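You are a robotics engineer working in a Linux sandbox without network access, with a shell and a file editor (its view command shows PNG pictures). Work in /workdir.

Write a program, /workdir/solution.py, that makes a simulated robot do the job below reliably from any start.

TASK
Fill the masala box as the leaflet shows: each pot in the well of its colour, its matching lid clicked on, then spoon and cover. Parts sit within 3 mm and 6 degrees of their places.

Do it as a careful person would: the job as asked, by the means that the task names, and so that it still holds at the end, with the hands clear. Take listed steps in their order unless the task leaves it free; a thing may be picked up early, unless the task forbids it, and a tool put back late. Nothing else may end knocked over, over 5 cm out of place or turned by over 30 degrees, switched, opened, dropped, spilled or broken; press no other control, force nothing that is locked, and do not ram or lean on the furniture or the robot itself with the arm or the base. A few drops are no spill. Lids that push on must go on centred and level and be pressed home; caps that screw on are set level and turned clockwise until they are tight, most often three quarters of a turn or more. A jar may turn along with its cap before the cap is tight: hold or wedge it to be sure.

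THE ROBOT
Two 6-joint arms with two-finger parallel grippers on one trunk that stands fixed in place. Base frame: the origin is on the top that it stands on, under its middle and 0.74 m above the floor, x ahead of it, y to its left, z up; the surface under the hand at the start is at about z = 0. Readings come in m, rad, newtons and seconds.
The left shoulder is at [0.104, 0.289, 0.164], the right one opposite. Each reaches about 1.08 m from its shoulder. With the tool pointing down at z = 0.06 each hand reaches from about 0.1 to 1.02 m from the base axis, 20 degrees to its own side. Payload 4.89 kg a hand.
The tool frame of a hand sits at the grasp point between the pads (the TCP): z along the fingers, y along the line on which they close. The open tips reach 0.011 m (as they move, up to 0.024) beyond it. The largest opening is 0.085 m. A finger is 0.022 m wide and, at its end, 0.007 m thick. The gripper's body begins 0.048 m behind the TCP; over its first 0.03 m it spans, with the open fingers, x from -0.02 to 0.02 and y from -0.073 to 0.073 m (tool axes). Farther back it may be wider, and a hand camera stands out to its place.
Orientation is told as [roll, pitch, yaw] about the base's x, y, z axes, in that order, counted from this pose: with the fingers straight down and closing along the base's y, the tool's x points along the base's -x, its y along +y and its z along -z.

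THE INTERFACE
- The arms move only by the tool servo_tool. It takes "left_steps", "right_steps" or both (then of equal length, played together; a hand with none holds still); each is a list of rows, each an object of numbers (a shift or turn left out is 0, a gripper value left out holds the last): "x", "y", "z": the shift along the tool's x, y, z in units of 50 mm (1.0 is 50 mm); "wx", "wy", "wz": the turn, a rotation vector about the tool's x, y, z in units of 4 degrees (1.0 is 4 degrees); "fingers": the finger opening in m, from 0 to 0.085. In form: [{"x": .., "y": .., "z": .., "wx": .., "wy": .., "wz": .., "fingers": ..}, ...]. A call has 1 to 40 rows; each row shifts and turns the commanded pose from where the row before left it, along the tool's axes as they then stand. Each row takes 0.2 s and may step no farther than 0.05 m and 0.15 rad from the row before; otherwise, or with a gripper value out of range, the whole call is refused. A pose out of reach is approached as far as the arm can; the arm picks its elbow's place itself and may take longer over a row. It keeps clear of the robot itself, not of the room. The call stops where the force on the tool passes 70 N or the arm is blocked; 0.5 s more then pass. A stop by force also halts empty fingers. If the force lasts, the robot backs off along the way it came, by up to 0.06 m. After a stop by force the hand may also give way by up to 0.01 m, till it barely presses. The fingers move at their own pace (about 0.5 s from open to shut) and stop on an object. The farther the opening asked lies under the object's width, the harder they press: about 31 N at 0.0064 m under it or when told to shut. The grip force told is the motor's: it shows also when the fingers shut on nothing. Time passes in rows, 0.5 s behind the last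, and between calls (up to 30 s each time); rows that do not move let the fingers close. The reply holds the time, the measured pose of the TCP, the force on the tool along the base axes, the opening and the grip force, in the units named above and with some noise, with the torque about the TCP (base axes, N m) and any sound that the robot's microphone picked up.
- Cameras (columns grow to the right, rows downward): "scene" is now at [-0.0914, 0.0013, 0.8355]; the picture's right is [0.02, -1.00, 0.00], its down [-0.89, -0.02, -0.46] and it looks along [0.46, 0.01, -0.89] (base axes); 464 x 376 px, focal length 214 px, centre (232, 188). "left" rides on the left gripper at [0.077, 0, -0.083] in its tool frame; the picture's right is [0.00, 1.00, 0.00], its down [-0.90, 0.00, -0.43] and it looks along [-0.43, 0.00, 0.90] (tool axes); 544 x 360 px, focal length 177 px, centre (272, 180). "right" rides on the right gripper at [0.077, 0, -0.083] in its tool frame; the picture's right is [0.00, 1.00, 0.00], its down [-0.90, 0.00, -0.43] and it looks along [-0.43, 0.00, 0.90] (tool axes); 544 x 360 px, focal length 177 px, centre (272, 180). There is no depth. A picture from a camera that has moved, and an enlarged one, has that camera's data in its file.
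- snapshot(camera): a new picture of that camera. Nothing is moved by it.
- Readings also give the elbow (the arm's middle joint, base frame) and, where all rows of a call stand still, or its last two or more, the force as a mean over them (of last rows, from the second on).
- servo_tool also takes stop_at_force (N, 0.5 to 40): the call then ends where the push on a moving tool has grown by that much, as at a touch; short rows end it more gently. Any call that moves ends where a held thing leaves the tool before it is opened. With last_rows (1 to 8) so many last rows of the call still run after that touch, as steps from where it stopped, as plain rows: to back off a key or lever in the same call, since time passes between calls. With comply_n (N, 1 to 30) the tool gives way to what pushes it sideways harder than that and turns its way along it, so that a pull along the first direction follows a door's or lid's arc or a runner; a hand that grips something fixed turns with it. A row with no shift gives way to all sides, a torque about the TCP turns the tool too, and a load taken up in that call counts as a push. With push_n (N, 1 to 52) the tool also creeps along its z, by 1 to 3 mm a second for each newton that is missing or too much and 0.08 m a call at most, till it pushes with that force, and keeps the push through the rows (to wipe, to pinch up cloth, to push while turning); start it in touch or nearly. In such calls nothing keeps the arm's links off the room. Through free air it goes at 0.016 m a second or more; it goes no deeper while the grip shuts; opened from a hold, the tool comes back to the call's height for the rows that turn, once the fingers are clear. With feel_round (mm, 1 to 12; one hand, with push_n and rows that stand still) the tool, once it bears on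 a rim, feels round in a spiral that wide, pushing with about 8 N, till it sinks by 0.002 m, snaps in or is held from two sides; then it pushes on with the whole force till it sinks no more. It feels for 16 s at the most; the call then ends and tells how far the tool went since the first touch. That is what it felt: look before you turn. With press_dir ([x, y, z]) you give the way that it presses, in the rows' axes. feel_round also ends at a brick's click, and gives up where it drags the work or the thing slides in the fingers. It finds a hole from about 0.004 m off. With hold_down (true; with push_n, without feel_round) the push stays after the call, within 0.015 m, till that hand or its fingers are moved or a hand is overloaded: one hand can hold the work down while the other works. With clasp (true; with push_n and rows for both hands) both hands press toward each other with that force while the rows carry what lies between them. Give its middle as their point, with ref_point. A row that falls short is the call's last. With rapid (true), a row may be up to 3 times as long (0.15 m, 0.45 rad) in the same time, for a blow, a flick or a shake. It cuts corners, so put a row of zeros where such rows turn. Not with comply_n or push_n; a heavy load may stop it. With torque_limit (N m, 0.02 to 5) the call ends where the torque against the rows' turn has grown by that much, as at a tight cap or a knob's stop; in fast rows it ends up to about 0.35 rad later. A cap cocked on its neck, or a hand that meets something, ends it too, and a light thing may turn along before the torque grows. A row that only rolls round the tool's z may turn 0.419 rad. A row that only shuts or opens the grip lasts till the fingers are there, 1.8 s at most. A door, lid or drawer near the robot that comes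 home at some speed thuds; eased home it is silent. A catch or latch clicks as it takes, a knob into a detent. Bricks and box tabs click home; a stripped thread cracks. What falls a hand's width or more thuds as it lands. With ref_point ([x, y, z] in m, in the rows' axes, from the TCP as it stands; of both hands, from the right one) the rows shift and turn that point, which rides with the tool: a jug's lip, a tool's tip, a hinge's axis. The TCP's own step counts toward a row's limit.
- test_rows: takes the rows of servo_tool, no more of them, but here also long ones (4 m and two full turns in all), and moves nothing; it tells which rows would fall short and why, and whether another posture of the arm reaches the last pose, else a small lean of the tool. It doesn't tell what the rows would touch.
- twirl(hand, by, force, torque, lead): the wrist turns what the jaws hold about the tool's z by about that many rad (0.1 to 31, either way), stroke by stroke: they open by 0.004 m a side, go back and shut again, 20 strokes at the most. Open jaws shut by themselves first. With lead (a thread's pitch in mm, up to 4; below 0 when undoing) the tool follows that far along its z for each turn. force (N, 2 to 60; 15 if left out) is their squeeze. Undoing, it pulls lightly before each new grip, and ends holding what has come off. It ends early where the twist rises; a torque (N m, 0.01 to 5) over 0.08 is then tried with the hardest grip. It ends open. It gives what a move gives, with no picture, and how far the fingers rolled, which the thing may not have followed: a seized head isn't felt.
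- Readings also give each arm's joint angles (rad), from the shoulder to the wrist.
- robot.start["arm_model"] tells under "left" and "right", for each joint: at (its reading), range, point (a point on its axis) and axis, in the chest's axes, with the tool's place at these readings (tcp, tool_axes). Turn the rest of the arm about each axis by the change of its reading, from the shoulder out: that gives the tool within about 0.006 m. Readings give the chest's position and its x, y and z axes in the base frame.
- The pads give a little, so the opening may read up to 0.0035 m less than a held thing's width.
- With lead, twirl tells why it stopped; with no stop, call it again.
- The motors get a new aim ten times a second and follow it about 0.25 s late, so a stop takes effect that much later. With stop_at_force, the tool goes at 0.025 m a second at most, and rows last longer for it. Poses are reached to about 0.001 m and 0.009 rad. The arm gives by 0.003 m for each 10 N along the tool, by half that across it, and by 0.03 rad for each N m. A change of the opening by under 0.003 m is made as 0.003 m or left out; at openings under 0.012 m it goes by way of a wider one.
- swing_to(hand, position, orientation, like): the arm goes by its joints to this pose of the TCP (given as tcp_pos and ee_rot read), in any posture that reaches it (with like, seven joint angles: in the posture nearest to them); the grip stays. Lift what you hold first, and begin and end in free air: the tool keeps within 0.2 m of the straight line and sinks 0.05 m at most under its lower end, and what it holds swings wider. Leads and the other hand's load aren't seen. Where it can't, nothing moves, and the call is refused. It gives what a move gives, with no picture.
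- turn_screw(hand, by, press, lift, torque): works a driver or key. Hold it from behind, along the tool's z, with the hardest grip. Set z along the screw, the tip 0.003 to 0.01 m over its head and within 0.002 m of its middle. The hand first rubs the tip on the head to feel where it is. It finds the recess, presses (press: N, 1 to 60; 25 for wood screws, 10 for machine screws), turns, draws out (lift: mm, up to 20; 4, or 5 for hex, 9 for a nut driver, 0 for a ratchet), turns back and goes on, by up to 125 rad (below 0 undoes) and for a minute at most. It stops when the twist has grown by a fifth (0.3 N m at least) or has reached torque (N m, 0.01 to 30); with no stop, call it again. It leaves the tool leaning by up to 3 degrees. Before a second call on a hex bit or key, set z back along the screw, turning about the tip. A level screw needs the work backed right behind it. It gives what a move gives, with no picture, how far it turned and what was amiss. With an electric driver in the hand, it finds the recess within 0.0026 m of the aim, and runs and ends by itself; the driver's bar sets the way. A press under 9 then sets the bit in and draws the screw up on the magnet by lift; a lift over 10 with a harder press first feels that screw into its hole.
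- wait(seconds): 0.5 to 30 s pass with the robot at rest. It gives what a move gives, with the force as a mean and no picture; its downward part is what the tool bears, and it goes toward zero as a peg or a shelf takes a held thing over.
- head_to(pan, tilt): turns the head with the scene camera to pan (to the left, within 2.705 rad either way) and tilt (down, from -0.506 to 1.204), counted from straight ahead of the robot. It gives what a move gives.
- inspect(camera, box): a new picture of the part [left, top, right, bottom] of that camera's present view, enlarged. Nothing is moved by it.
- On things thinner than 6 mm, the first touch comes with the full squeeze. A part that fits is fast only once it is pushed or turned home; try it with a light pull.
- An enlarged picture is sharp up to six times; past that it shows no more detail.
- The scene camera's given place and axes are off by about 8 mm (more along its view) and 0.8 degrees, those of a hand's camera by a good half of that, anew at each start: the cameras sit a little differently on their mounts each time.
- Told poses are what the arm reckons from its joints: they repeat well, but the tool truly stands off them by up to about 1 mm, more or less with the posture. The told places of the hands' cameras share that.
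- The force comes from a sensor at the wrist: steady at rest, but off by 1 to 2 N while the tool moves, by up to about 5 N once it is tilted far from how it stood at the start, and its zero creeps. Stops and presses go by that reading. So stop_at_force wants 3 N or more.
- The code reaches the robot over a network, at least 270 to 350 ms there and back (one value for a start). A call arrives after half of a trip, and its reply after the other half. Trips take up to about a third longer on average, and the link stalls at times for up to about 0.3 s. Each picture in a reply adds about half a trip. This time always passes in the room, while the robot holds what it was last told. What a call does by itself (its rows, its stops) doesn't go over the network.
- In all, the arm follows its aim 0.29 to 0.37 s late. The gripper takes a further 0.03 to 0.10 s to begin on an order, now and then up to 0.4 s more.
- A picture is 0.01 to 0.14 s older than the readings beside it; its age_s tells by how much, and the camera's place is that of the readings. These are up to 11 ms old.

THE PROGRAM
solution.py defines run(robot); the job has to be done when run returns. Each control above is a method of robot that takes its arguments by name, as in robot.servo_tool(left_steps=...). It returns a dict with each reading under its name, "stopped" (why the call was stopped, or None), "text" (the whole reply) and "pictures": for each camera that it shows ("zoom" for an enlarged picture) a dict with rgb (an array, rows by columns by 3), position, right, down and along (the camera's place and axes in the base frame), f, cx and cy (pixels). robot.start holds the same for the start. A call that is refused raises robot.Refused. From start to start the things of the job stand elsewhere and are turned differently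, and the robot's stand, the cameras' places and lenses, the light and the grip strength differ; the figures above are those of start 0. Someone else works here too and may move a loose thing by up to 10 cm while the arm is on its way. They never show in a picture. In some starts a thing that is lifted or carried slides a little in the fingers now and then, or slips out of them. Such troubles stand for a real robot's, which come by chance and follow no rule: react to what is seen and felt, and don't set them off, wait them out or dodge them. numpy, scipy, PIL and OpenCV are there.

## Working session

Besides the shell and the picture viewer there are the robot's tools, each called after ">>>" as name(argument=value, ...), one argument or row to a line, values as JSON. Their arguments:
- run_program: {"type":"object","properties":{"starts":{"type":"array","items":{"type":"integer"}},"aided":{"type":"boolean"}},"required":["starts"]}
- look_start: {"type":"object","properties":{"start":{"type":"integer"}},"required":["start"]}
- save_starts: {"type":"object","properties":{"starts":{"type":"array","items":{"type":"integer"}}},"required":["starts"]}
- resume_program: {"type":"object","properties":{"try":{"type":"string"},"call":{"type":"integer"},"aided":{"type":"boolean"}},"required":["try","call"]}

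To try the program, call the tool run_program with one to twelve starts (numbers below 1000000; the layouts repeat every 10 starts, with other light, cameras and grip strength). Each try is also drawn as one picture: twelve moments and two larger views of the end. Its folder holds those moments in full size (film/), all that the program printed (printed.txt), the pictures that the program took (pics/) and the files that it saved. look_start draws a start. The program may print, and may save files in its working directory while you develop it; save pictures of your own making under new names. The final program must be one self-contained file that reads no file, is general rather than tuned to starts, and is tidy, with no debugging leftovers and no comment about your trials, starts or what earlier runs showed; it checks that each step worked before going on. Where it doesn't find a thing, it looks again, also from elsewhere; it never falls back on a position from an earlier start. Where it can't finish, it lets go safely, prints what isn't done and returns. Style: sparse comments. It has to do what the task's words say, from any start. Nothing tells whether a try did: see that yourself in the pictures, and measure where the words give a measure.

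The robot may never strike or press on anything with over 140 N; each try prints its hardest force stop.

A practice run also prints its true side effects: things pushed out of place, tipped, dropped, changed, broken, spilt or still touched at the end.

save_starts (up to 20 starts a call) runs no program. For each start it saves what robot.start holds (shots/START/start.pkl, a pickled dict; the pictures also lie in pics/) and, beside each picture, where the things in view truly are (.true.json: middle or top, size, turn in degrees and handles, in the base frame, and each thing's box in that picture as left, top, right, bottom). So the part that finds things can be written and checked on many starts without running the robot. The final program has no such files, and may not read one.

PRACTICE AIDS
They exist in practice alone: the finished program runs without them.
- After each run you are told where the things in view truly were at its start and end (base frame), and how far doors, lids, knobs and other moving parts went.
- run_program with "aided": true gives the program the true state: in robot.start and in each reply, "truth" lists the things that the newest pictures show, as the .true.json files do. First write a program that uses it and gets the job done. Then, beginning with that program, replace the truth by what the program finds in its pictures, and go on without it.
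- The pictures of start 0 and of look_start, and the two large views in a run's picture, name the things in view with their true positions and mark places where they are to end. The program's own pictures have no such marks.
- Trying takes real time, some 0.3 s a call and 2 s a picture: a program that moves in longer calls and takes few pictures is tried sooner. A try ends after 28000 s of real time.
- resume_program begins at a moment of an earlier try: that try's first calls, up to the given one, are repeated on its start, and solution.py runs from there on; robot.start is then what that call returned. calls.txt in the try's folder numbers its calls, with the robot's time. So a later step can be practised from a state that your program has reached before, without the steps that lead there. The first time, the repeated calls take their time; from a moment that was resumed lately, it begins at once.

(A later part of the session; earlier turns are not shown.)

```bash
cd /workdir; cat src/a_head.py src/b_vision.py
```

```text
"""Fill a masala box as its leaflet shows: pots, lids, spoon, cover.

Poses are 4x4 matrices in the base frame. A part's frame lies at the middle of its underside.
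A hand's frame lies at the TCP, with z up the tool and x pointing away from the camera.
"""
import contextlib
import copy
import itertools
from collections import namedtuple

import cv2
import numpy as np
from scipy.optimize import least_squares, linear_sum_assignment
from scipy.spatial import KDTree
from scipy.spatial.transform import Rotation

UP = np.array([0.0, 0.0, 1.0])
TOOL_AXES = np.array([-1.0, 1.0, -1.0])

# The wells in the leaflet's order, in the frame of the box.
WELLS = {"yellow": (-0.066, 0.070), "red": (0.0, 0.070), "green": (0.066, 0.070), "brown": (-0.066, 0.004),
         "black": (0.0, 0.004), "white": (0.066, 0.004), "pink": (-0.066, -0.062)}
WELL_RADIUS, BLOCK_HALF, BLOCK_TOP, BOX_HALF, PLINTH_TOP = 0.0238, 0.103, 0.038, 0.113, 0.020
SLOT, SLOT_HALF, RAIL_TOP = (0.035, -0.066), (0.0558, 0.0155), 0.043
BAND = 0.0229, 0.0324
CUP_AT, CUP_RADIUS, BAR_HALF, BAR_HEIGHT = 0.038, 0.012, 0.006, 0.012
COVER_TOP, WINDOW_HALF, KNOB_RADIUS = 0.058, 0.088, 0.015
TRAY_HALF, TRAY_RIM = (0.150, 0.161), 0.012
CARRY = 0.083  # carried things pass at this height
SIDE_REACH = 0.64  # the hands take nothing that lies farther out to the side
SURE = 0.42  # the least support for an outline that is really there
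STEEP = 0.62  # a part that is held at a greater angle cannot be set into the box
SIDEWAYS = 1.35  # a part that is held at a greater angle can be passed to the other hand
PATIENCE = 9  # setbacks with one part before the job is given up

# Colours as (log brightness, log red/green, log blue/green), counted from the block's wood.
WOOD = (4.85, 0.24, -0.38)
SPICES = {"yellow": (-0.58, 0.09, -1.45), "red": (-0.93, 0.89, -0.01), "green": (-0.74, -0.36, -0.26),
          "brown": (-0.69, 0.12, -0.05), "black": (-1.36, -0.10, 0.32), "white": (0.40, -0.20, 0.34),
          "pink": (-0.09, 0.10, 0.31)}
PAINTS = {"yellow": (-0.08, -0.02, -0.78), "red": (-0.51, 0.89, 0.27), "green": (-0.47, -0.78, -0.19),
          "brown": (-0.68, 0.08, 0.14), "black": (-0.79, -0.20, 0.36), "white": (0.40, -0.20, 0.34),
          "pink": (0.04, 0.24, 0.52)}


class Setback(Exception):
    """A step did not go as it should."""


class NoWay(Setback):
    """The hand has no room or reach for a step."""


# Poses

def twist(delta):
    """The pose(s) for a shift and a rotation vector."""
    delta = np.asarray(delta, float)
    pose = np.tile(np.eye(4), delta.shape[:-1] + (1, 1))
    pose[..., :3, :3] = Rotation.from_rotvec(delta[..., 3:]).as_matrix()
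    pose[..., :3, 3] = delta[..., :3]
    return pose


def frame(position=(0.0, 0.0, 0.0), yaw=0.0, lean=0.0, roll=0.0):
    return twist((*position, 0, 0, yaw)) @ twist((0, 0, 0, roll, lean, 0))


def relative(a, b):
    return np.linalg.inv(a) @ b


def offset(a, b):
    """Shift and rotation vector from pose a to pose b, along a's axes."""
    step = relative(a, b)
    return np.r_[step[:3, 3], Rotation.from_matrix(step[:3, :3]).as_rotvec()]


def shifted(pose, by):
    moved = pose.copy()
    moved[:3, 3] += by
    return moved


def raised(pose, by):
    return shifted(pose, by * UP)


def apply(pose, points):
    return np.asarray(points, float) @ np.swapaxes(pose[..., :3, :3], -1, -2) + pose[..., None, :3, 3]


def heading(pose):
    return np.arctan2(pose[1, 0] - pose[0, 1], pose[0, 0] + pose[1, 1])


def leaning(pose):
    """The lean and roll that `frame` takes."""
    return offset(levelled(pose), pose)[[4, 3]]


def tilt(pose):
    return np.arccos(np.clip(pose[2, 2], -1, 1))


def pitch(pose):
    return np.arctan2(pose[0, 2], pose[2, 2])


def levelled(pose, z=None):
    return frame((*pose[:2, 3], pose[2, 3] if z is None else z), heading(pose))


def apart(a, b):
    return np.hypot(*(a[:2, 3] - b[:2, 3]))


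def wrap(angle):
    return (angle + np.pi) % (2 * np.pi) - np.pi


# Outlines: rows of a point and its tangent, in the part's frame, as seen from the point `eye`.

def ring(radius, z, count=36, centre=(0.0, 0.0), facing=None, eye=None):
    angle = np.arange(count) * 2 * np.pi / count
    out = np.column_stack([np.cos(angle), np.sin(angle), np.zeros(count)])
    curve = np.hstack([(*centre, z) + radius * out, out[:, (1, 0, 2)] * (-1, 1, 0)])
    if facing:
        sight = eye - curve[:, :3]
        curve = curve[facing * ((out * sight).sum(1) / np.linalg.norm(sight, axis=1) - 0.08) > 0]
    return curve


def line(a, b, count):
    a, b = np.array(a, float), np.array(b, float)
    share = (np.arange(count)[:, None] + 0.5) / count
    return np.c_[a + share * (b - a), np.tile((b - a) / np.linalg.norm(b - a), (count, 1))]


def rectangle(half, z, spacing, centre=(0.0, 0.0)):
    corners = [np.r_[centre + np.multiply(half, s), z] for s in ((1, 1), (-1, 1), (-1, -1), (1, -1), (1, 1))]
    return np.vstack([line(a, b, round(np.linalg.norm(b - a) / spacing) + 1) for a, b in itertools.pairwise(corners)])


def flanks(kind, eye):
    """The two lines in which the wall of a pot or lid ends, if it is seen from the side."""
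    distance = np.hypot(*eye[:2])
    if distance < 1.2 * abs(eye[2]) + kind.radius:
        return []
    angles = np.arctan2(eye[1], eye[0]) + np.arccos(kind.radius / distance) * np.array([-1, 1])
    return [line((x, y, 0.002), (x, y, kind.height - 0.001), round(kind.height / 0.003))
            for x, y in kind.radius * np.c_[np.cos(angles), np.sin(angles)]]


def pot_outline(eye):
    if eye[2] > POT.height + 0.015:
        near, far = [(0.0212, POT.height), (POT.radius, 0.0035)], [(0.0228, 0.0463), (0.0212, 0.0402)]
    else:
        near, far = [(POT.radius, POT.height), (0.021, 0)], [(0.0215, 0.0005)] * int(eye[2] < -0.015)
    near += [(POT.radius, z) for z in BAND]
    return np.vstack([ring(radius, z, 48, facing=facing, eye=eye)
                      for facing, rings in ((1, near), (-1, far)) for radius, z in rings] + flanks(POT, eye))


def lid_outline(eye):
    if eye[2] > LID.height + 0.01:
        rings = [(LID.radius, 0.0107, 64, None), (0.025, LID.height, 24, None), (LID.radius, 0, 64, 1)]
    elif eye[2] < -0.01:
        rings = [(LID.radius, 0, 64, None), (0.0235, 0, 40, None), (0.0235, 0.01, 48, -1), (LID.radius, 0.011, 64, 1)]
    else:
        rings = [(LID.radius, z, 64, 1) for z in (0, LID.height)]
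    return np.vstack([ring(radius, z, count, facing=facing, eye=eye) for radius, z, count, facing in rings]
                     + flanks(LID, eye))


def spoon_outline(eye):
    above, sight = eye[2] > BAR_HALF, eye - (CUP_AT, 0, BAR_HALF)
    slanting = abs(sight[2]) < 0.8 * np.hypot(*sight[:2])
    if above:
        rings = [(CUP_RADIUS, SPOON.height, None), (0.01, SPOON.height, None)] + [(0.008, 0, 1)] * int(slanting)
    else:
        rings = [(CUP_RADIUS, SPOON.height, 1), (0.008, 0, None)] + [(CUP_RADIUS, 0.006, -1)] * int(not slanting)
    curves = [ring(radius, z, 24, (CUP_AT, 0), facing, eye) for radius, z, facing in rings]
    section = ring(0.0077, 0, 32)[:, :2].clip(-BAR_HALF, BAR_HALF) + (0, BAR_HALF)
    bearings = np.angle(((eye[1:] - section) @ (1, 1j)) / (sight[1:] @ (1, 1j)))
    curves += [line((0.003 - SPOON.radius, y, z), (CUP_AT - 0.015, y, z), 24)
               for y, z in section[[bearings.argmin(), bearings.argmax()]]]
    z = 0.001 if (eye[0] < -SPOON.radius) == above else BAR_HEIGHT - 0.001
    return np.vstack(curves + [line((-SPOON.radius, -0.004, z), (-SPOON.radius, 0.004, z), 6)])


def cover_outline(eye):
    return np.vstack([rectangle(0.1123, COVER_TOP, 0.009), rectangle(0.1038, COVER_TOP, 0.018),
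                      rectangle(WINDOW_HALF, COVER_TOP + 0.001, 0.007), ring(KNOB_RADIUS, 0.0804)])


def tray_outline(eye):
    return rectangle(TRAY_HALF, TRAY_RIM, 0.01)


def box_outline(eye, contents=()):
    rails = [line((SLOT[0] - SLOT_HALF[0], y, RAIL_TOP), (SLOT[0] + SLOT_HALF[0], y, RAIL_TOP), 16)
             for middle in (SLOT[1] - SLOT_HALF[1], SLOT[1] + SLOT_HALF[1])
             for y in [middle + np.sign(middle - eye[1]) * 0.0017]]
    curve = np.vstack([ring(WELL_RADIUS, BLOCK_TOP, 24, centre) for centre in WELLS.values()]
                      + [rectangle(BLOCK_HALF, BLOCK_TOP, 0.006)] + rails)
    for part in contents:
        centre, top = part.seated[:2, 3], part.seated[2, 3] + part.kind.height - 0.0013
        sight = eye - curve[:, :3]
        run = sight[:, :2] * ((top - curve[:, 2]) / sight[:, 2]).clip(1e-6)[:, None]
        share = (((centre - curve[:, :2]) * run).sum(1) / (run * run).sum(1)).clip(0, 1)
        clear = np.linalg.norm(curve[:, :2] + share[:, None] * run - centre, axis=1) > part.kind.radius + 0.002
        curve = np.vstack([curve[clear], ring(part.kind.radius, top, 16, centre)])
    return curve


# width: between the fingers; hold: the height at which they take the part; depth: how far their tips pass it;
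# seat: the part's height in the box; astray: how much higher it may be let go; rim: its height where it just misses;
# turns: the number of headings in which it fits.
Kind = namedtuple("Kind", "name outline radius height width hold depth seat astray rim turns")
POT = Kind("pot", pot_outline, 0.0229, 0.046, 0.046, 0.036, 0.01, PLINTH_TOP, 0.006, BLOCK_TOP, 24)
LID = Kind("lid", lid_outline, 0.0263, 0.012, 0.0526, 0.0065, 0.0045, 0.058, 0.003, 0.066, 24)
SPOON = Kind("spoon", spoon_outline, 0.05, 0.014, 2 * BAR_HALF, 0.009, 0.0028, BLOCK_TOP, 0.003, RAIL_TOP, 1)
COVER = Kind("cover", cover_outline, 0.16, 0.083, 2 * KNOB_RADIUS, 0.072, 0.008, PLINTH_TOP, 0.004, BLOCK_TOP, 4)


# Solids: clouds of points in the part's frame.

def drum(radius, height, centre=(0.0, 0.0)):
    return np.vstack([ring(radius, z, 16, centre)[:, :3] for z in (0, height)])


def brick(low, high):
    return np.array(list(itertools.product(*zip(low, high))))


def slab(half, z, spacing, centre=(0.0, 0.0)):
    insets = np.arange(0, np.min(half) - 0.001, spacing)
    return np.vstack([rectangle(np.subtract(half, inset), z, spacing, centre)[:, :3] for inset in insets])


def pieces(kind):
    """The convex pieces of a part that block the view."""
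    if kind is SPOON:
        return [brick((-kind.radius, -0.008, 0), (CUP_AT, 0.008, 0.014)), drum(0.014, 0.015, (CUP_AT, 0))]
    if kind is COVER:
        side = brick((WINDOW_HALF - 0.002, -BOX_HALF, 0), (BOX_HALF + 0.002, BOX_HALF, COVER_TOP))
        return [apply(frame(yaw=k * np.pi / 2), side) for k in range(4)] + [drum(0.017, 0.025) + COVER_TOP * UP]
    return [drum(kind.radius + 0.002, kind.height + 0.001)]


def skin(kind):
    """Points all over a part."""
    if kind is SPOON:
        return np.vstack([slab((kind.radius, BAR_HALF), z, 0.004) for z in (0, BAR_HEIGHT)]
                         + [drum(CUP_RADIUS, kind.height, (CUP_AT, 0))])
    if kind is COVER:
        return np.vstack([slab(BOX_HALF, COVER_TOP, 0.008), drum(KNOB_RADIUS, kind.height)])
    wall = [ring(kind.radius, z, 48)[:, :3] for z in np.linspace(0, kind.height, int(kind.height / 0.008) + 1)]
    return np.vstack(wall + [drum(kind.radius - inset, kind.height) for inset in (0.006, 0.012)])


# Patterns: where on a map a thing shows its colour, and where it does not.

def square(x, y, half):
    return (np.abs(x) < np.ravel(half)[0]) & (np.abs(y) < np.ravel(half)[-1])


def box_masks(x, y):
    block = square(x, y, BLOCK_HALF)
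    holes = np.any([(np.hypot(x - a, y - b) < WELL_RADIUS) | square(x - a, y - b + 0.031, (0.023, 0.006))
                    for a, b in WELLS.values()], axis=0)
    return block & ~holes, holes | (square(x, y, BLOCK_HALF + 0.01) & ~block)


def spoon_masks(x, y):
    def grown(by):
        return (np.hypot(x - CUP_AT, y) < CUP_RADIUS + by) | square(x + 0.01, y, (0.04 + by, BAR_HALF + by))
    return grown(0) & (np.hypot(x - CUP_AT, y) > 0.008), grown(0.012) & ~grown(0.005)


def cover_masks(x, y):
    return (square(x, y, BOX_HALF) & ~square(x, y, WINDOW_HALF),
            square(x, y, 0.05) | (square(x, y, BOX_HALF + 0.04) & ~square(x, y, BOX_HALF + 0.02)))


def tray_masks(x, y):
    inside = square(x, y, TRAY_HALF)
    return inside & ~square(x, y, np.subtract(TRAY_HALF, 0.02)), square(x, y, np.add(TRAY_HALF, 0.015)) & ~inside


Pattern = namedtuple("Pattern", "name masks colour height size step period")
BOX_PATTERN = Pattern("box", box_masks, (0, 0, 0), BLOCK_TOP, 0.17, 0.004, 2 * np.pi)
SPOON_PATTERN = Pattern("spoon", spoon_masks, (-0.1, 0, 0.05), BAR_HEIGHT, 0.065, 0.002, 2 * np.pi)
COVER_PATTERN = Pattern("cover", cover_masks, (-0.75, 0.15, 0.08), COVER_TOP, 0.22, 0.004, np.pi / 2)
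TRAY_PATTERN = Pattern("tray", tray_masks, (0.25, -0.17, 0.30), TRAY_RIM, 0.25, 0.004, np.pi)


# Seeing

def tint(rgb):
    level = np.log(np.asarray(rgb, np.float32) + 8)
    return np.stack([level.mean(-1), level[..., 0] - level[..., 1], level[..., 2] - level[..., 1]], -1)


def tint_gap(a, b):
    return np.linalg.norm((np.asarray(a) - b) * (0.3, 1.0, 0.7), axis=-1)


def sample(image, pixels):
    flat = np.asarray(pixels, np.float32).reshape(-1, pixels.shape[-2], 2)
    values = cv2.remap(image, flat, None, cv2.INTER_LINEAR, borderMode=cv2.BORDER_REPLICATE)
    return values.reshape(pixels.shape[:-1] + image.shape[2:])


def edge_tensor(rgb, blur):
    level = cv2.GaussianBlur(np.log(rgb.astype(np.float32) + 40), (0, 0), blur) * 300 * blur
    down, right = np.gradient(level, axis=(0, 1))
    return np.dstack([(right * right).sum(2), (right * down).sum(2), (down * down).sum(2)])


def edge_across(tensor, normal):
    x, y = normal[..., 0], normal[..., 1]
    return np.sqrt(np.maximum(x * x * tensor[..., 0] + 2 * x * y * tensor[..., 1] + y * y * tensor[..., 2], 0))


def edge_support(tensor, normal):
    """From 0 to 1: how clearly there is an edge with this normal."""
    across = edge_across(tensor, normal)
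    along = np.sqrt(np.maximum(tensor[..., 0] + tensor[..., 2] - across ** 2, 0))
    return np.maximum(across - along, 0) / (across + 8)


class Camera:
    """How a camera truly sits on its mount, and how it shows the block's wood."""

    def __init__(self):
        self.mount, self.wood = np.eye(4), np.array(WOOD)


class View:
    def __init__(self, picture, camera):
        self.camera, self.rgb = camera, np.asarray(picture["rgb"], np.uint8)
        self.told = frame(picture["position"])
        axes = np.transpose([picture["right"], picture["down"], picture["along"]])
        self.told[:3, :3] = Rotation.from_matrix(axes).as_matrix()
        self.focus, self.centre = picture["f"], np.array([picture["cx"], picture["cy"]]) - 0.5
        self.free = np.pad(np.ones(np.subtract(self.rgb.shape[:2], 8), np.float32), 4)
        self.tensors, self.likenesses = {}, {}

    @property
    def pose(self):
        return self.told @ self.camera.mount

    def local(self, points):
        pose = self.pose
        return (points - pose[:3, 3]) @ pose[:3, :3]

    def eye(self, pose):
        return relative(pose, self.pose)[:3, 3]

    def pixels(self, points):
        seen = self.local(points)
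        return np.clip(self.centre + self.focus * seen[..., :2] / np.maximum(seen[..., 2:], 1e-4), -9000, 9000)
< truncated lines 365-387 >
...    return view

    def sees(self, points):
        return sample(self.free, self.pixels(points)) > 0.99

    def tensor(self, blur):
        blur = round(max(blur, 0.8), 1)
        if blur not in self.tensors:
            self.tensors[blur] = edge_tensor(self.rgb, blur)
        return self.tensors[blur]

    def likeness(self, colour):
        if colour not in self.likenesses:
            gap = tint_gap(tint(self.rgb) - self.camera.wood, colour)
            self.likenesses[colour] = (self.free / (1 + (gap / 0.3) ** 4)).astype(np.float32)
        return self.likenesses[colour]

    def sweep(self, image, points, shifts):
        """The image's values at these points when they are moved by each of these small shifts."""
        moves = self.pixels(points.mean(0) + shifts) - self.pixels(points.mean(0))
        return sample(image, self.pixels(points).astype(np.float32) + moves[:, None].astype(np.float32))

    def plan(self, grid, z, step):
        """The picture as from straight above on the plane z, and where it is to be trusted."""
        points = np.dstack([grid, np.full(grid.shape[:2], z)])
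        eye = self.pose[:3, 3]
        blur = max(0.4, 0.4 * step * self.focus / (eye[2] - z))
        steep = np.linalg.norm(grid - eye[:2], axis=2) < 1.4 * (eye[2] - z)
        return sample(cv2.GaussianBlur(self.rgb, (0, 0), blur), self.pixels(points)), self.sees(points) & steep


class Trace:
    """The points of an outline that a view has in sight, with their normals in the picture."""

    def __init__(self, view, outline, pose):
        curve = outline(view.eye(pose))
        curve = curve[view.sees(apply(pose, curve[:, :3]))]
        self.view, self.points, self.scale = view, curve[:, :3], view.scale(pose)
        self.places, self.start = apply(pose, self.points), self.pixels(pose)
        along = view.pixels(apply(pose, self.points + 1e-4 * curve[:, 3:])) - self.start
        self.normals = along[:, ::-1] * (1, -1) / (np.linalg.norm(along, axis=1, keepdims=True) + 1e-9)

    def pixels(self, pose):
        return self.view.pixels(apply(pose, self.points))

    def score(self, pose, blur):
        return edge_support(sample(self.view.tensor(blur * self.scale), self.pixels(pose)), self.normals).sum(-1)

    def sweep(self, shifts, blur):
        """The rough evidence for the outline when it is moved by each of these shifts."""
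        tensor = self.view.sweep(self.view.tensor(blur * self.scale), self.places[::3], shifts)
        return (edge_support(tensor, self.normals[::3].astype(np.float32)) - 0.3).sum(1)

    def match(self, reach):
        """Find the nearest edges. Gives a function that tells by how many pixels a pose misses them."""
        width = max(1.5, reach * self.scale)
        shifts, normals = np.linspace(-width, width, 21), self.normals[:, None]
        tensor = sample(self.view.tensor(width / 6), self.start[:, None] + shifts[:, None] * normals)
        strength = edge_across(tensor, normals)
        peak = (strength * np.exp(-0.5 * (shifts / width) ** 2))[:, 1:-1].argmax(1) + 1
        near = np.take_along_axis(strength, np.clip(peak[:, None] + np.arange(-2, 3), 0, 20), 1)
        weight = np.maximum(near - 0.7 * near.max(1, keepdims=True), 0) + 1e-9
        found = shifts[peak] + (weight @ np.arange(-2, 3)) / weight.sum(1) * (shifts[1] - shifts[0])
        trust = near[:, 2] ** 2 / (near[:, 2] ** 2 + 15 ** 2) * (np.abs(peak - 10) < 9)
        return lambda pose: trust * (((self.pixels(pose) - self.start) * self.normals).sum(1) - found)


def traces(views, outline, pose):
    return [trace for trace in (Trace(view, outline, pose) for view in views) if len(trace.points) >= 12]


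# support: from 0 to 1, how well the pictures show the outline; evidence: its sum over what chance gives.
Fit = namedtuple("Fit", "pose support evidence")


def rate(views, outline, pose):
    seen = traces(views, outline, pose)
    total, count = sum(trace.score(pose, 0.00025) for trace in seen), max(40, sum(len(trace.points) for trace in seen))
    return Fit(pose, total / count, total - 0.3 * count)


def likeliest(fits):
    return max(fits, key=lambda result: result.evidence, default=Fit(None, 0, 0))


def refine(views, outline, pose, free, reach):
    seen = traces(views, outline, pose)
    if not seen:
        return pose
    matches, scale = [trace.match(reach) for trace in seen], np.mean([trace.scale for trace in seen])
    pull = 0.1 * scale * np.array([1, 1, 1, 0.03, 0.03, 0.03])[free]

    def misses(values):
        moved = pose @ twist(values @ np.eye(6)[free])
        return np.concatenate([match(moved) for match in matches] + [values * pull])

    best = least_squares(misses, np.zeros(len(free)), loss="cauchy", f_scale=max(0.4, 0.25 * reach * scale),
                         x_scale=1 / pull, max_nfev=12)
    return pose @ twist(best.x @ np.eye(6)[free])


def settle(views, outline, pose, free, reach):
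    for value in np.geomspace(reach, 0.0006, 3 if reach < 0.003 else 4):
        pose = refine(views, outline, pose, free, value)
    return rate(views, outline, pose)


def fit(views, outline, pose, spans, step=0.001, loose=()):
    """Search round a pose along its own axes (x, y, z, roll, pitch, yaw), refining the loose axes too."""
    seen = traces(views, outline, pose)
    if not seen:
        return rate(views, outline, pose)
    points = np.vstack([trace.points for trace in seen])
    steps = np.repeat([step, step / np.linalg.norm(points - points.mean(0), axis=1).mean()], 3)
    counts = np.ceil(np.pad(spans, (0, 6 - len(spans))) / steps).astype(int)
    nodes = np.array(list(itertools.product(*(range(-count, count + 1) for count in counts))))
    middle = points.mean(0) * UP
    poses = pose @ frame(middle) @ twist(nodes * steps) @ frame(-middle)
    scores = np.concatenate([sum(trace.score(some, step / 2) for trace in seen)
                             for some in np.array_split(poses, 1 + len(poses) // 2000)])
    free, results = sorted({*np.flatnonzero(spans), *loose}), []
    while len(results) < 3 and scores.max() >= 0:
        best = scores.argmax()
        scores[np.abs(nodes - nodes[best]).max(1) <= 2] = -1
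        results.append(settle(views, outline, poses[best], free, 1.5 * step))
    return likeliest(results)


def track(views, outline, pose, free, *searches):
    """Fit a thing that has most likely stayed where it was; a wider search wins only by a clear lead."""
    best = settle(views, outline, pose, free, 0.0012)
    for spans, step in searches:
        found = fit(views, outline, pose, spans, step, free)
        best = found if found.evidence > best.evidence + 4 else best
    return best


def ground(centre, half, step):
    axis = np.arange(-half, half + step / 2, step)
    return np.dstack(np.meshgrid(centre[0] + axis, centre[1] + axis))


def peaks(scores, radius, count):
    scores = scores.copy()
    for _ in range(count):
        row, column = np.unravel_index(scores.argmax(), scores.shape)
        yield row, column
        cv2.circle(scores, (int(column), int(row)), int(radius), -1, -1)


def find_pattern(views, pattern, centre, half, floor=0.0, count=1):
    """The likeliest poses of a thing, by the pattern of its colour."""
    grid = ground(centre, half, pattern.step)
    total, weight = np.zeros((2,) + grid.shape[:2], np.float32)
    for view in views:
        image, valid = view.plan(grid, floor + pattern.height, pattern.step)
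        total += valid * np.exp(-0.5 * (tint_gap(tint(image) - view.camera.wood, pattern.colour) / 0.13) ** 2)
        weight += valid
    layers = total / np.maximum(weight, 1), np.minimum(weight, 1)
    local = ground((0, 0), pattern.step * round(pattern.size / pattern.step), pattern.step)

    def mean(mask):
        kernel = mask.astype(np.float32) / mask.sum()
        likeness, known = (cv2.filter2D(layer, -1, kernel, borderType=cv2.BORDER_CONSTANT) for layer in layers)
        return likeness / np.maximum(known, 0.7)

    yaws = np.arange(0, pattern.period, np.radians(5))
    masks = [pattern.masks(*np.moveaxis(local @ frame(yaw=yaw)[:2, :2], 2, 0)) for yaw in yaws]
    maps = np.array([mean(inside) - mean(outside) for inside, outside in masks])
    return [frame((*grid[row, column], floor), yaws[maps[:, row, column].argmax()])
            for row, column in peaks(maps.max(0), 0.4 * pattern.size / pattern.step, count)]


def find_rounds(views, kind, centre, half, floor, count):
    """The likeliest places of pots or lids, by their round edge in all the views."""
    step = 0.0015
    grid = ground(centre, half, step)
    total, weight = np.zeros((2,) + grid.shape[:2], np.float32)
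    for view in views:
        image, valid = view.plan(grid, floor + kind.height - 0.0015, step)
        tensor = edge_tensor(image, 1.0)
        edges, share = np.zeros_like(total), np.zeros_like(total)
        for angle in np.arange(12) * np.pi / 12:
            normal = np.array([np.cos(angle), np.sin(angle)], np.float32)
            across = edge_support(tensor, normal) * valid
            for shift in (normal, -normal):
                by = np.round(shift[::-1] * (kind.radius - 0.0005) / step).astype(int)
                edges += np.roll(across, by, (0, 1)) / 24
                share += np.roll(valid, by, (0, 1)) / 24
        total += edges * (share > 0.7)
        weight += share * (share > 0.7)
    return [frame((*grid[row, column], floor)) for row, column in peaks(total / (weight + 0.25), 0.02 / step, count)]


def tint_at(views, spots, pose):
    """The colour at spots that are given like an outline, with highlights left out."""
    tints = np.zeros((0, 3))
    for view in views:
        points = apply(pose, spots(view.eye(pose))[:, :3])
        if len(points):
            seen = tint(sample(view.rgb, view.pixels(points)))[view.sees(points)]
            tints = np.vstack([tints, seen - view.camera.wood])
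    if len(tints) < 6:
        return np.full(3, 9.0)
    return np.median(tints[tints[:, 0] <= np.percentile(tints[:, 0], 70)], axis=0)


def patches(kind, pose):
    """Spots that show a part's colour as it lies, and the colours that they may have."""
    def disc(z):
        return np.vstack([ring(radius, z, 11) for radius in (0.004, 0.009, 0.013)])

    if kind is SPOON:
        return lambda eye: line((-kind.radius, 0, BAR_HALF), (CUP_AT, 0, BAR_HALF), 32), {"": SPOON_PATTERN.colour}
    if kind is LID:
        return lambda eye: disc(kind.height), PAINTS
    if tilt(pose) < 0.7:
        return lambda eye: disc(0.041), SPICES
    if tilt(pose) > 2.5:
        return lambda eye: disc(0), dict.fromkeys(PAINTS, PAINTS["white"])
    return lambda eye: ring(kind.radius, np.mean(BAND), 64, facing=1, eye=eye), PAINTS


def colour_gaps(views, kind, pose):
    spots, palette = patches(kind, pose)
    seen = tint_at(views, spots, pose)
    return {colour: tint_gap(seen, model) for colour, model in palette.items()}


def attitudes(kind):
    """The ways in which a part may lie, each with its middle over the origin and its lowest point at z = 0."""
    if kind is SPOON:
        ways = [*itertools.product((-0.6, -0.3, 0, 0.3, 0.6), (0, np.pi)), (-0.07, np.pi / 2), (-0.07, -np.pi / 2)]
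        turns = [frame(yaw=yaw, lean=lean) @ frame(roll=roll) for yaw in np.arange(32) * np.pi / 16
                 for lean, roll in ways]
    else:
        turns = [frame(yaw=yaw, lean=lean) for lean in np.arange(13) * np.pi / 12
                 for yaw in np.linspace(0, 2 * np.pi, max(1, round(24 * np.sin(lean))), endpoint=False)]
    body = np.vstack(pieces(kind))
    return [shifted(turn, -np.r_[turn[:2, 2] * kind.height / 2, apply(turn, body)[:, 2].min()]) for turn in turns]


def scan(views, kind, colour, centre, half, step=0.004):
    """Rough poses of a part that may lie in any way, best first, from one square of the table after the other."""
    across = step * np.arange(-5.5, 6)
    shifts = np.array(list(itertools.product(across, across, np.arange(0.002, 0.07, 0.007))))
    results = []
    for spot, way in itertools.product(ground(centre, half, 12 * step).reshape(-1, 2), attitudes(kind)):
        pose = shifted(way, (*spot, 0))
        spots, palette = patches(kind, pose)
        likeness = [view.sweep(view.likeness(palette[colour]), apply(pose, points), shifts) for view in views
                    for points in [spots(view.eye(pose))[::4, :3]] if len(points)]
        likeness = np.hstack(likeness + [0 * shifts[:, :1]]).mean(1)
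        likely = np.flatnonzero(likeness > 0.3)
        if len(likely):
            edges = sum(trace.sweep(shifts[likely], step / 2) for trace in traces(views, kind.outline, pose))
            scores = likeness[likely] * edges
            results.append((scores.max(), shifted(pose, shifts[likely[scores.argmax()]])))
    return [pose for _, pose in sorted(results, key=lambda item: -item[0])]


def sightings(views, kind, poses, crowd):
    """Fits from the first rough poses, at most `crowd` in a place, each the right way up. The clearest comes first."""
    def clearness(found):
        return found.evidence * abs(found.support - 0.3)

    flip = frame(kind.height * UP, roll=np.pi)
    guesses = []
    for pose in poses:
        near = [other for other in guesses if np.linalg.norm(apply(pose - other, [kind.height / 2 * UP])) < 0.02]
        if len(guesses) < 40 and len(near) < crowd and all(np.abs(pose - other)[:3, :3].max() > 0.2 for other in near):
            guesses.append(pose)
    free = [0, 1, 2, 3, 4] + [5] * (kind is SPOON)
    fits = [settle(views, kind.outline, pose, free, 0.004) for pose in guesses]
    fits = [max(found, settle(views, kind.outline, found.pose @ flip, free, 0.002), key=clearness) for found in fits]
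    return sorted(fits, key=clearness, reverse=True)


def balance(views, box):
    spots = itertools.product((-0.096, -0.033, 0.033, 0.096), (0.085, 0.07, 0.055, 0.02, 0.004, -0.012), [BLOCK_TOP])
    points = np.array(list(spots))
    views[0].camera.wood += tint_at(views, lambda eye: points, box)


def calibrate(views, poses):
    """Find how a hand's camera sits on its mount from the box's pose in each view. Gives the box's true pose."""
    camera = views[0].camera
    prior = np.repeat([100, 50], 3)
    state = np.r_[offset(np.eye(4), camera.mount), poses[0][:2, 3], heading(poses[0])]

    def unpack(values):
        camera.mount = twist(values[:6])
        return frame((*values[6:8], 0), values[8])

    def misses(values, matches):
        pose = unpack(values)
        return np.concatenate([match(pose) for match in matches] + [values[:6] * prior])

    for reach, soft in ((0.001, 10.0), (0.004, 2.0), (0.003, 1.0), (0.0015, 0.5), (0.0008, 0.4)):
        matches = [Trace(view, box_outline, pose).match(reach) for view, pose in zip(views, poses)]
        state = least_squares(misses, state, loss="soft_l1", f_scale=soft, x_scale=1e-3, args=(matches,)).x
        poses = [unpack(state)] * len(views)
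    return poses[0]
```

```bash
cd /workdir; sed -n 1,360p src/d_job.py
```

```text
# The job

class Part:
    def __init__(self, kind, colour=""):
        self.kind, self.colour = kind, colour
        self.seat = frame((*WELLS.get(colour, SLOT if kind is SPOON else (0, 0)), kind.seat))
        self.opening = kind.width + (0.016 if kind is COVER else 0.011)
        self.fingers = hand_blocks((self.opening, kind.width))
        self.pose = None  # where it was last seen
        self.held = None  # its pose in the hand
        self.seated = None  # its pose in the box
        self.lost = True  # it has to be looked for
        self.fallen = False  # it may lie in any way
        self.clicked = False
        self.setbacks, self.presses, self.tried = 0, 0, []

    def __str__(self):
        return f"{self.colour} {self.kind.name}".strip()

    @property
    def done(self):
        return self.seated is not None and (self.clicked or self.kind is not LID)

    def sunk_outline(self, eye):
        curve = self.kind.outline(eye)
        return curve[curve[:, 2] + self.kind.seat >= BLOCK_TOP]

    def spans(self, across):
        return across, across, 0, 0, 0, 0 if self.colour else across / self.kind.radius

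    def looks_right(self, views, found, least=SURE):
        if found.support < least or not self.colour:
            return found.support >= least
        gaps = colour_gaps(views, self.kind, found.pose)
        return gaps[self.colour] < min(0.4, *gaps.values()) + 0.1

    def surroundings(self, pose, margin):
        return apply(pose, drum(self.kind.radius + margin, self.kind.height))

    def turned(self, pose):
        """The pose, turned about the part's axis in each way that the fingers can close on it."""
        count = {POT: 36, LID: 36, SPOON: 2, COVER: 4}[self.kind]
        return [pose @ frame(yaw=turn) for turn in np.arange(count) * 2 * np.pi / count]

    def grasps(self):
        """Hands that take the part as it lies, how far off its middle, and whether they leave its top free.

        A leaning hand takes it near the pads' lower corner. A fallen spoon may be taken anywhere along its handle,
        which is square and so can be held on its side too.
        """
        kind, lying = self.kind, self.pose
        if kind is SPOON and abs(lying[2, 1]) > 0.7:
            lying = lying @ frame(BAR_HALF * UP, roll=-np.copysign(np.pi / 2, lying[2, 1])) @ frame(-kind.hold * UP)
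        tops = [(x, 0, kind.hold) for x in (np.arange(-4, 2) * 0.01 if kind is SPOON and self.fallen else [0])]
        foot = (-0.028 * (kind is SPOON), 0, kind.height - kind.hold)
        for pose, lean in itertools.product(self.turned(lying), (0, 0.17, 0.33, 0.46, 0.58, -0.17, -0.33)):
            level, side = pitch(np.linalg.inv(pose)), np.clip(0.02 * lean, -0.007, 0.007)
            rise = (0.011 - abs(side)) * abs(np.sin(lean)) - kind.depth
            for point in tops + [foot] * int(abs(wrap(level + lean)) > SIDEWAYS):
                tips = shifted(pose, lying[:3, :3] @ point) @ frame(lean=level) @ frame(rise * UP, lean=lean)
                if tilt(tips) < STEEP:
                    yield tips @ frame((-side, 0, tip_reach(kind.width))), abs(point[0]), point is foot

    def top_grasps(self):
        lift = self.kind.hold - self.kind.depth + tip_reach(self.kind.width)
        return [pose @ frame(lift * UP) for pose in self.turned(self.pose)]

    def in_hand(self, hand):
        """Its pose in a hand that closes on it; a round part is turned to lie along the hand's axes."""
        held = relative(hand, self.pose)
        held = held @ frame(yaw=np.arctan2(-held[1, 0], held[1, 1]) if self.colour else 0)
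        return shifted(held, (0, -held[1, 3] - held[1, 2] * self.kind.height / 2, 0))

    def settings(self, pose, held):
        """The hands that set the part down there, in each heading that fits."""
        turns = np.arange(self.kind.turns) * 2 * np.pi / self.kind.turns
        return [pose @ frame(yaw=turn) @ np.linalg.inv(held) for turn in turns]

    def hover(self, hand):
        """From where both the held part and its seat are seen."""
        ahead = 0 if self.kind is COVER else 0.055
        return shifted(hand, frame(yaw=heading(hand))[:3, :3] @ (ahead, 0, CARRY - self.kind.seat))


def approach(hand):
    """From where the part is looked at, down to where it is taken."""
    up = hand[2, :3] * (1, 0, 1)
    above = hand @ frame(0.022 * up / np.linalg.norm(up))
    return [above @ frame(0.05 * UP), above, hand]


class Job:
    def __init__(self, robot):
        self.robot = robot
        self.left, self.right = Arm(robot, "left"), Arm(robot, "right")
        self.arm, self.idle = self.left, self.right
        self.pots, self.lids = ({colour: Part(kind, colour) for colour in WELLS} for kind in (POT, LID))
        self.spoon, self.cover = Part(SPOON), Part(COVER)
        self.small = [*self.pots.values(), *self.lids.values(), self.spoon]
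        self.parts = [*self.small, self.cover]
        self.box = self.tray = self.cover_place = None

    def do(self):
        self.persist(self.glance)
        for arm in (self.right, self.left):
            self.work_with(arm)
            self.persist(self.adjust)
        self.fill()
        while not self.cover.done:
            self.attend(self.cover)
        self.park(self.arm)

    @staticmethod
    def persist(step):
        for attempt in range(3):
            with contextlib.suppress(Setback):
                return step(attempt)
        return step(3)

    def work_with(self, arm):
        if arm is not self.arm:
            self.park(self.arm)
            self.arm, self.idle = arm, self.arm

    def park(self, arm):
        """Lift an idle hand away. The right shoulder is turned back, since the left hand reaches across."""
        turn, z = (0.35, 0.63) if arm is self.right else (0, 0.45)
        goal = frame((*arm.foot, z), turn) @ frame((0.4, -arm.sign * arm.SIDE_STEP, 0))
        self.persist(lambda attempt: arm.travel(goal, 0.36 if abs(arm.pose[1, 3]) > 0.5 else 0.2 + 0.04 * attempt))

    @staticmethod
    def stand_aside(arm, **options):
        arm.travel(frame((0.42, 0.9 * arm.foot[1], 0.48)), 0.3, **options)

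    # Finding things

    def box_outline(self, eye):
        return box_outline(eye, [part for part in self.small if part.colour and part.seated is not None])

    def glance(self, attempt):
        """Find the box and the cover roughly with the head's camera."""
        picture = self.robot.start["pictures"]["scene"]
        if attempt:
            for arm in (self.left, self.right):
                self.stand_aside(arm)
            self.robot.head_to(pan=0.1 * attempt * (-1) ** attempt, tilt=1.1)
            picture = self.robot.snapshot(camera="scene")["pictures"]["scene"]
        views = [View(picture, Camera())]
        box = likeliest(fit(views, box_outline, pose, (0.006, 0.006, 0, 0, 0, 0.06), 0.003)
                        for pose in find_pattern(views, BOX_PATTERN, (0.3, 0), 0.45, count=2))
        if box.support < SURE:
            raise Setback("the box was not found")
        balance(views, box.pose)
        cover = likeliest(fit(views, cover_outline, pose, (0.009, 0.009, 0, 0, 0, 0.08), 0.003)
                          for pose in find_pattern(views, COVER_PATTERN, (0.3, -0.3), 0.4, count=4)
                          if apart(pose, box.pose) > 2 * BLOCK_HALF)
        if cover.support < 0.3:
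            raise Setback("the cover was not found")
        self.box = box.pose
        self.cover.pose = self.cover_place = cover.pose

    def behind(self, view):
        """The view with what the hand holds masked."""
        for part in self.parts:
            if part.held is not None:
                view = view.without(self.arm.pose @ part.held, pieces(part.kind))
        return view

    def seek(self, outline, pattern, last, rise=0.0, lean=0.0):
        """Find the box or the cover near where it was, allowing for this much height and tilt."""
        spans, step = (0.009, 0.009, rise, lean, lean, 0.03), 0.005 if lean else 0.003
        for yaw, ahead in ((0, 0.04), (0.8, 0.08), (-0.8, 0.08), (0, -0.02)):
            hand = frame((*last[:2, 3], 0.24), yaw, 0.15) @ frame((ahead, 0, 0))
            if self.arm.suits(hand):
                self.arm.travel(hand, 0.2)
                views = [self.behind(self.arm.look())]
                guesses = [fit(views, outline, levelled(last, 0), (0.12, 0.12, 0, 0, 0, 0.16), 0.004).pose,
                           *find_pattern(views, pattern, last[:2, 3], 0.3)]
                best = likeliest(fit(views, outline, pose, spans, step) for pose in guesses)
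                if best.support > SURE:
                    return best.pose if lean else levelled(best.pose, 0)
        raise Setback(f"the {pattern.name} was not found")

    def set_box(self, pose):
        self.box = pose
        for part in self.parts:
            if part.seated is not None:
                part.pose = pose @ part.seated

    def follow_box(self, views):
        """Confirm the box's pose in these views."""
        box = track(views, self.box_outline, self.box, [0, 1, 5], ((0.005, 0.005, 0, 0, 0, 0.03), 0.0012))
        if box.support < SURE:
            self.set_box(self.seek(self.box_outline, BOX_PATTERN, self.box))
            raise Setback("the box is not where it was")
        self.set_box(box.pose)

    def view_box(self, stands, radius):
        """Views of the box from these stands: heading, side step and height."""
        arm, views = self.arm, []
        for yaw, side, z in stands:
            hand = frame((*self.box[:2, 3], z), arm.sign * yaw) @ frame((0.02, side, 0))
            if arm.suits(hand):
                arm.travel(hand, fingers=0.085)
                views.append(arm.look(apply(self.box, drum(radius, BLOCK_TOP))))
        return views

    def adjust(self, attempt):
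        """Calibrate a hand's camera on the box. Till then, the camera may be well off along its view."""
        self.box = self.seek(box_outline, BOX_PATTERN, self.box, 0.021)
        stands = [(1.0, 0.04, 0.17), (1.0, -0.04, 0.13), (0, 0, 0.15), (-1.1, -0.04, 0.17), (-1.1, 0.04, 0.13)]
        views = self.view_box(np.add(stands, (-0.15 * attempt, 0, 0.01 * attempt)), 0.15)
        if len(views) >= 3:
            spans = 0.018, 0.018, 0.021, 0, 0, 0.03
            box = calibrate(views, [fit([view], box_outline, self.box, spans, 0.003, (3, 4)).pose for view in views])
            if min(rate([view], box_outline, box).support for view in views) > 0.6:
                self.box = box
                balance(views, box)
                return
        self.arm.camera.mount = np.eye(4)
        raise Setback(f"the {self.arm.side} camera's views of the box do not agree")

    def in_seat(self, views, part):
        return fit(views, part.sunk_outline, self.box @ part.seat, part.spans(0.004 if part is self.spoon else 0.002))

    def sits(self, views, part, least=SURE):
        """Whether these views show the part in its seat (a lid: more clearly than the bare pot). Notes its pose.

        The spoon's slot has more play than is allowed; a spoon that lies too far along it is taken out again.
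        """
        found = self.in_seat(views, part)
        if part.kind is LID:
            least = max(least - 0.12, self.in_seat(views, self.pots[part.colour]).support)
        close = apart(self.box @ part.seat, found.pose) < (0.0022 if part is self.spoon else 0.003)
        if not part.looks_right(views, found, least) or not (close or part is self.spoon):
            return False
        part.pose, part.seated = found.pose, relative(self.box, found.pose) if close else None
        part.lost = part.fallen = False
        return close

    def audit(self):
        """See that the parts put in the box are still in their seats, unless a fallen one may hide them."""
        views = self.view_box([(0.4, 0, 0.18), (-0.9, 0, 0.18)], 0.19)
        self.follow_box(views)
        for part in reversed(self.small):
            hidden = part.kind is POT and self.lids[part.colour].seated is not None
            hidden |= any(other.fallen for other in self.small)
            if part.seated is not None and not hidden and not self.sits(views, part):
                part.seated, part.lost = None, True
                part.setbacks += 1
        return views

    def view_table(self, stands, swing):
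        """Views of the table from these stands: bearing and distance from the arm's foot."""
        arm, views = self.arm, []
        for bearing, radius in stands:
            lean = 0.35 if radius < 0.3 else 0.1
            hand = frame((*arm.foot, 0.19), bearing + swing * radius) @ frame((radius, 0, 0), lean=lean)
            if (self.tray is None or clearance(hand, hand_blocks([0.085]), self.leaflet()) > 0.01) and arm.can_go(hand):
                arm.travel(hand)
                views.append(arm.look(apply(hand @ arm.eye, [(-0.3, -0.27, 0.27), (0.3, 0.1, 0.27)])))
        return views

    def survey(self, attempt):
        """Look over the box and the table for all the small parts that stand upright, farther round if need be."""
        self.work_with(self.left)
        box_views = self.audit()
        stands = [(-1.3, 0.24), (-0.6, 0.24), (0.25, 0.24), (0.05, 0.42), (-0.5, 0.42)]
        views = box_views + self.view_table(stands, np.sin(2.2 * attempt))
        self.take_stock(views)
        if attempt > 1 or any(part.lost and not part.fallen for part in self.small):
            self.take_stock(views + self.view_table([(-1.85, 0.24), (1.1, 0.22), (0.5, 0.32)], 0))
        for part in self.small:
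            if part.lost and (part.kind is not LID or self.pots[part.colour].seated is not None):
                self.sits(box_views, part, 0.55)

    def lies_free(self, pose):
        """Whether a place is on the table or tray, outside the box and not behind the leaflet's foot."""
        behind = pose[0, 3] > self.far_edge() and abs(pose[1, 3] - self.box[1, 3]) < 0.3
        boxed = square(*relative(self.box, pose)[:2, 3], BOX_HALF + 0.005)
        return not behind and not boxed and abs(pose[2, 3] - 0.001) < 0.008

    def take_stock(self, views):
        area = (0.28, 0.2), 0.45
        tray = likeliest(fit(views, tray_outline, pose, (0.006, 0.006, 0, 0, 0, 0.05), 0.002)
                         for pose in find_pattern(views, TRAY_PATTERN, *area, count=2))
        self.tray = tray.pose if tray.support > SURE else self.tray
        loose = [part for part in self.small if part.seated is None]
        fits = [(fit(views, kind.outline, pose, (0.002, 0.002), 0.0015, (2,)), kind)
                for kind in (POT, LID) if any(part.kind is kind for part in loose)
                for pose in find_rounds(views, kind, *area, 0.002, 26) if self.lies_free(pose)]
        kept = []
        for found, kind in sorted(fits, key=lambda item: -item[0].support):
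            alone = all(apart(found.pose, other.pose) > 0.04 for other, _, _ in kept)
            if found.support > 0.35 and self.lies_free(found.pose) and alone:
                kept.append((found, kind, colour_gaps(views, kind, found.pose)))
        merit = np.zeros((len(loose), len(kept)))
        for (row, part), (column, (found, kind, gaps)) in itertools.product(enumerate(loose), enumerate(kept)):
            if kind is part.kind:
                stayed = part.pose is not None and apart(part.pose, found.pose) < 0.01
                merit[row, column] = max(0, found.support - gaps[part.colour] + 0.25 * stayed)
        seen = {loose[row]: kept[column][0].pose for row, column in zip(*linear_sum_assignment(-merit))
                if merit[row, column] > 0.15}
        if self.spoon in loose:
            fits = [fit(views, spoon_outline, pose @ frame(yaw=turn), (0.006, 0.003, 0, 0, 0, 0.08), 0.0015, (2,))
                    for pose in find_pattern(views, SPOON_PATTERN, *area, 0.002, 4) for turn in (0, np.pi)]
            if fits := [found for found in fits if found.support > SURE and self.lies_free(found.pose)]:
                seen[self.spoon] = likeliest(fits).pose
        for part in loose:
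            part.pose, part.lost = seen.get(part, part.pose), part not in seen

    def look_round(self, centre, radius):
        """Slanting views of a place from four sides."""
        arm, views = self.arm, []
        for turn in np.array([2.3, 0.8, -0.8, -2.3]) * np.copysign(1, arm.posture(arm.pose)[3]):
            yaw = arm.plane(centre - arm.foot) + turn
            eye = np.clip(centre - 0.14 * frame(yaw=yaw)[:2, 0], (0.12, -0.45), (self.far_edge(), 0.55))
            hand = arm.beyond_shoulder(frame((*eye, 0.22), yaw) @ frame((0.077, 0, 0)), 0.14)
            if arm.can_go(hand):
                arm.travel(hand, 0.22, fingers=0.085)
                views.append(arm.look(drum(radius, 0.08, centre)))
        return views

    def search(self, part, guess, half):
        """The poses in which a part is seen round a guess, likeliest first. The parts that are known are masked."""
        centre = apply(guess, [part.kind.height / 2 * UP])[0, :2]
        views = seen = self.look_round(centre, half + 0.05)
        for other in self.small:
            if other is not part and not other.lost:
                outline = other.kind.outline if other.seated is None else other.sunk_outline
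                found = settle(seen, outline, other.pose, [0, 1], 0.002)
                if found.support > 0.55:
                    views = [view.without(found.pose, pieces(other.kind)) for view in views]
        guesses = [guess, *scan(views, part.kind, part.colour, centre, half)]
        return [found.pose for found in sightings(views, part.kind, guesses, 5 if half else 20)
                if found.evidence > 30 and self.may_lie(part, found.pose) and part.looks_right(views, found)]

    def may_lie(self, part, pose):
        """Whether a pose is within reach and real: the box's edges can look like a spoon inside the wood."""
        x, y, z = apply(relative(self.box, pose), skin(SPOON)).T
        buried = part is self.spoon and (square(x, y, BLOCK_HALF) & (z < BLOCK_TOP - 0.005)).mean() > 0.1
        return abs(pose[1, 3]) < SIDE_REACH and not buried

    def hunt(self, part, last):
        """Find a part that may lie in any way: where a survey saw it, where it was lost, then round that place."""
        guesses = [] if part.lost else [part.pose]
        centres = [last[:2, 3], *ring(0.22, 0, 6, last[:2, 3])[:, :2]]
        while guesses or centres:
            if not guesses:
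                centre = np.minimum(centres.pop(0), (self.far_edge(), 0.55))
                for pose in self.search(part, frame((*centre, 0)), 0.144):
                    guesses += [pose] * (len(guesses) < 2 and all(apart(pose, other) > 0.03 for other in guesses))
            elif poses := self.search(part, guesses.pop(0), 0):
                part.pose = poses[0] if tilt(poses[0]) > 0.06 else levelled(poses[0])
                part.lost, part.fallen = False, True
                return
        part.pose, part.lost = last, True
        raise Setback(f"the {part} was not found")
```

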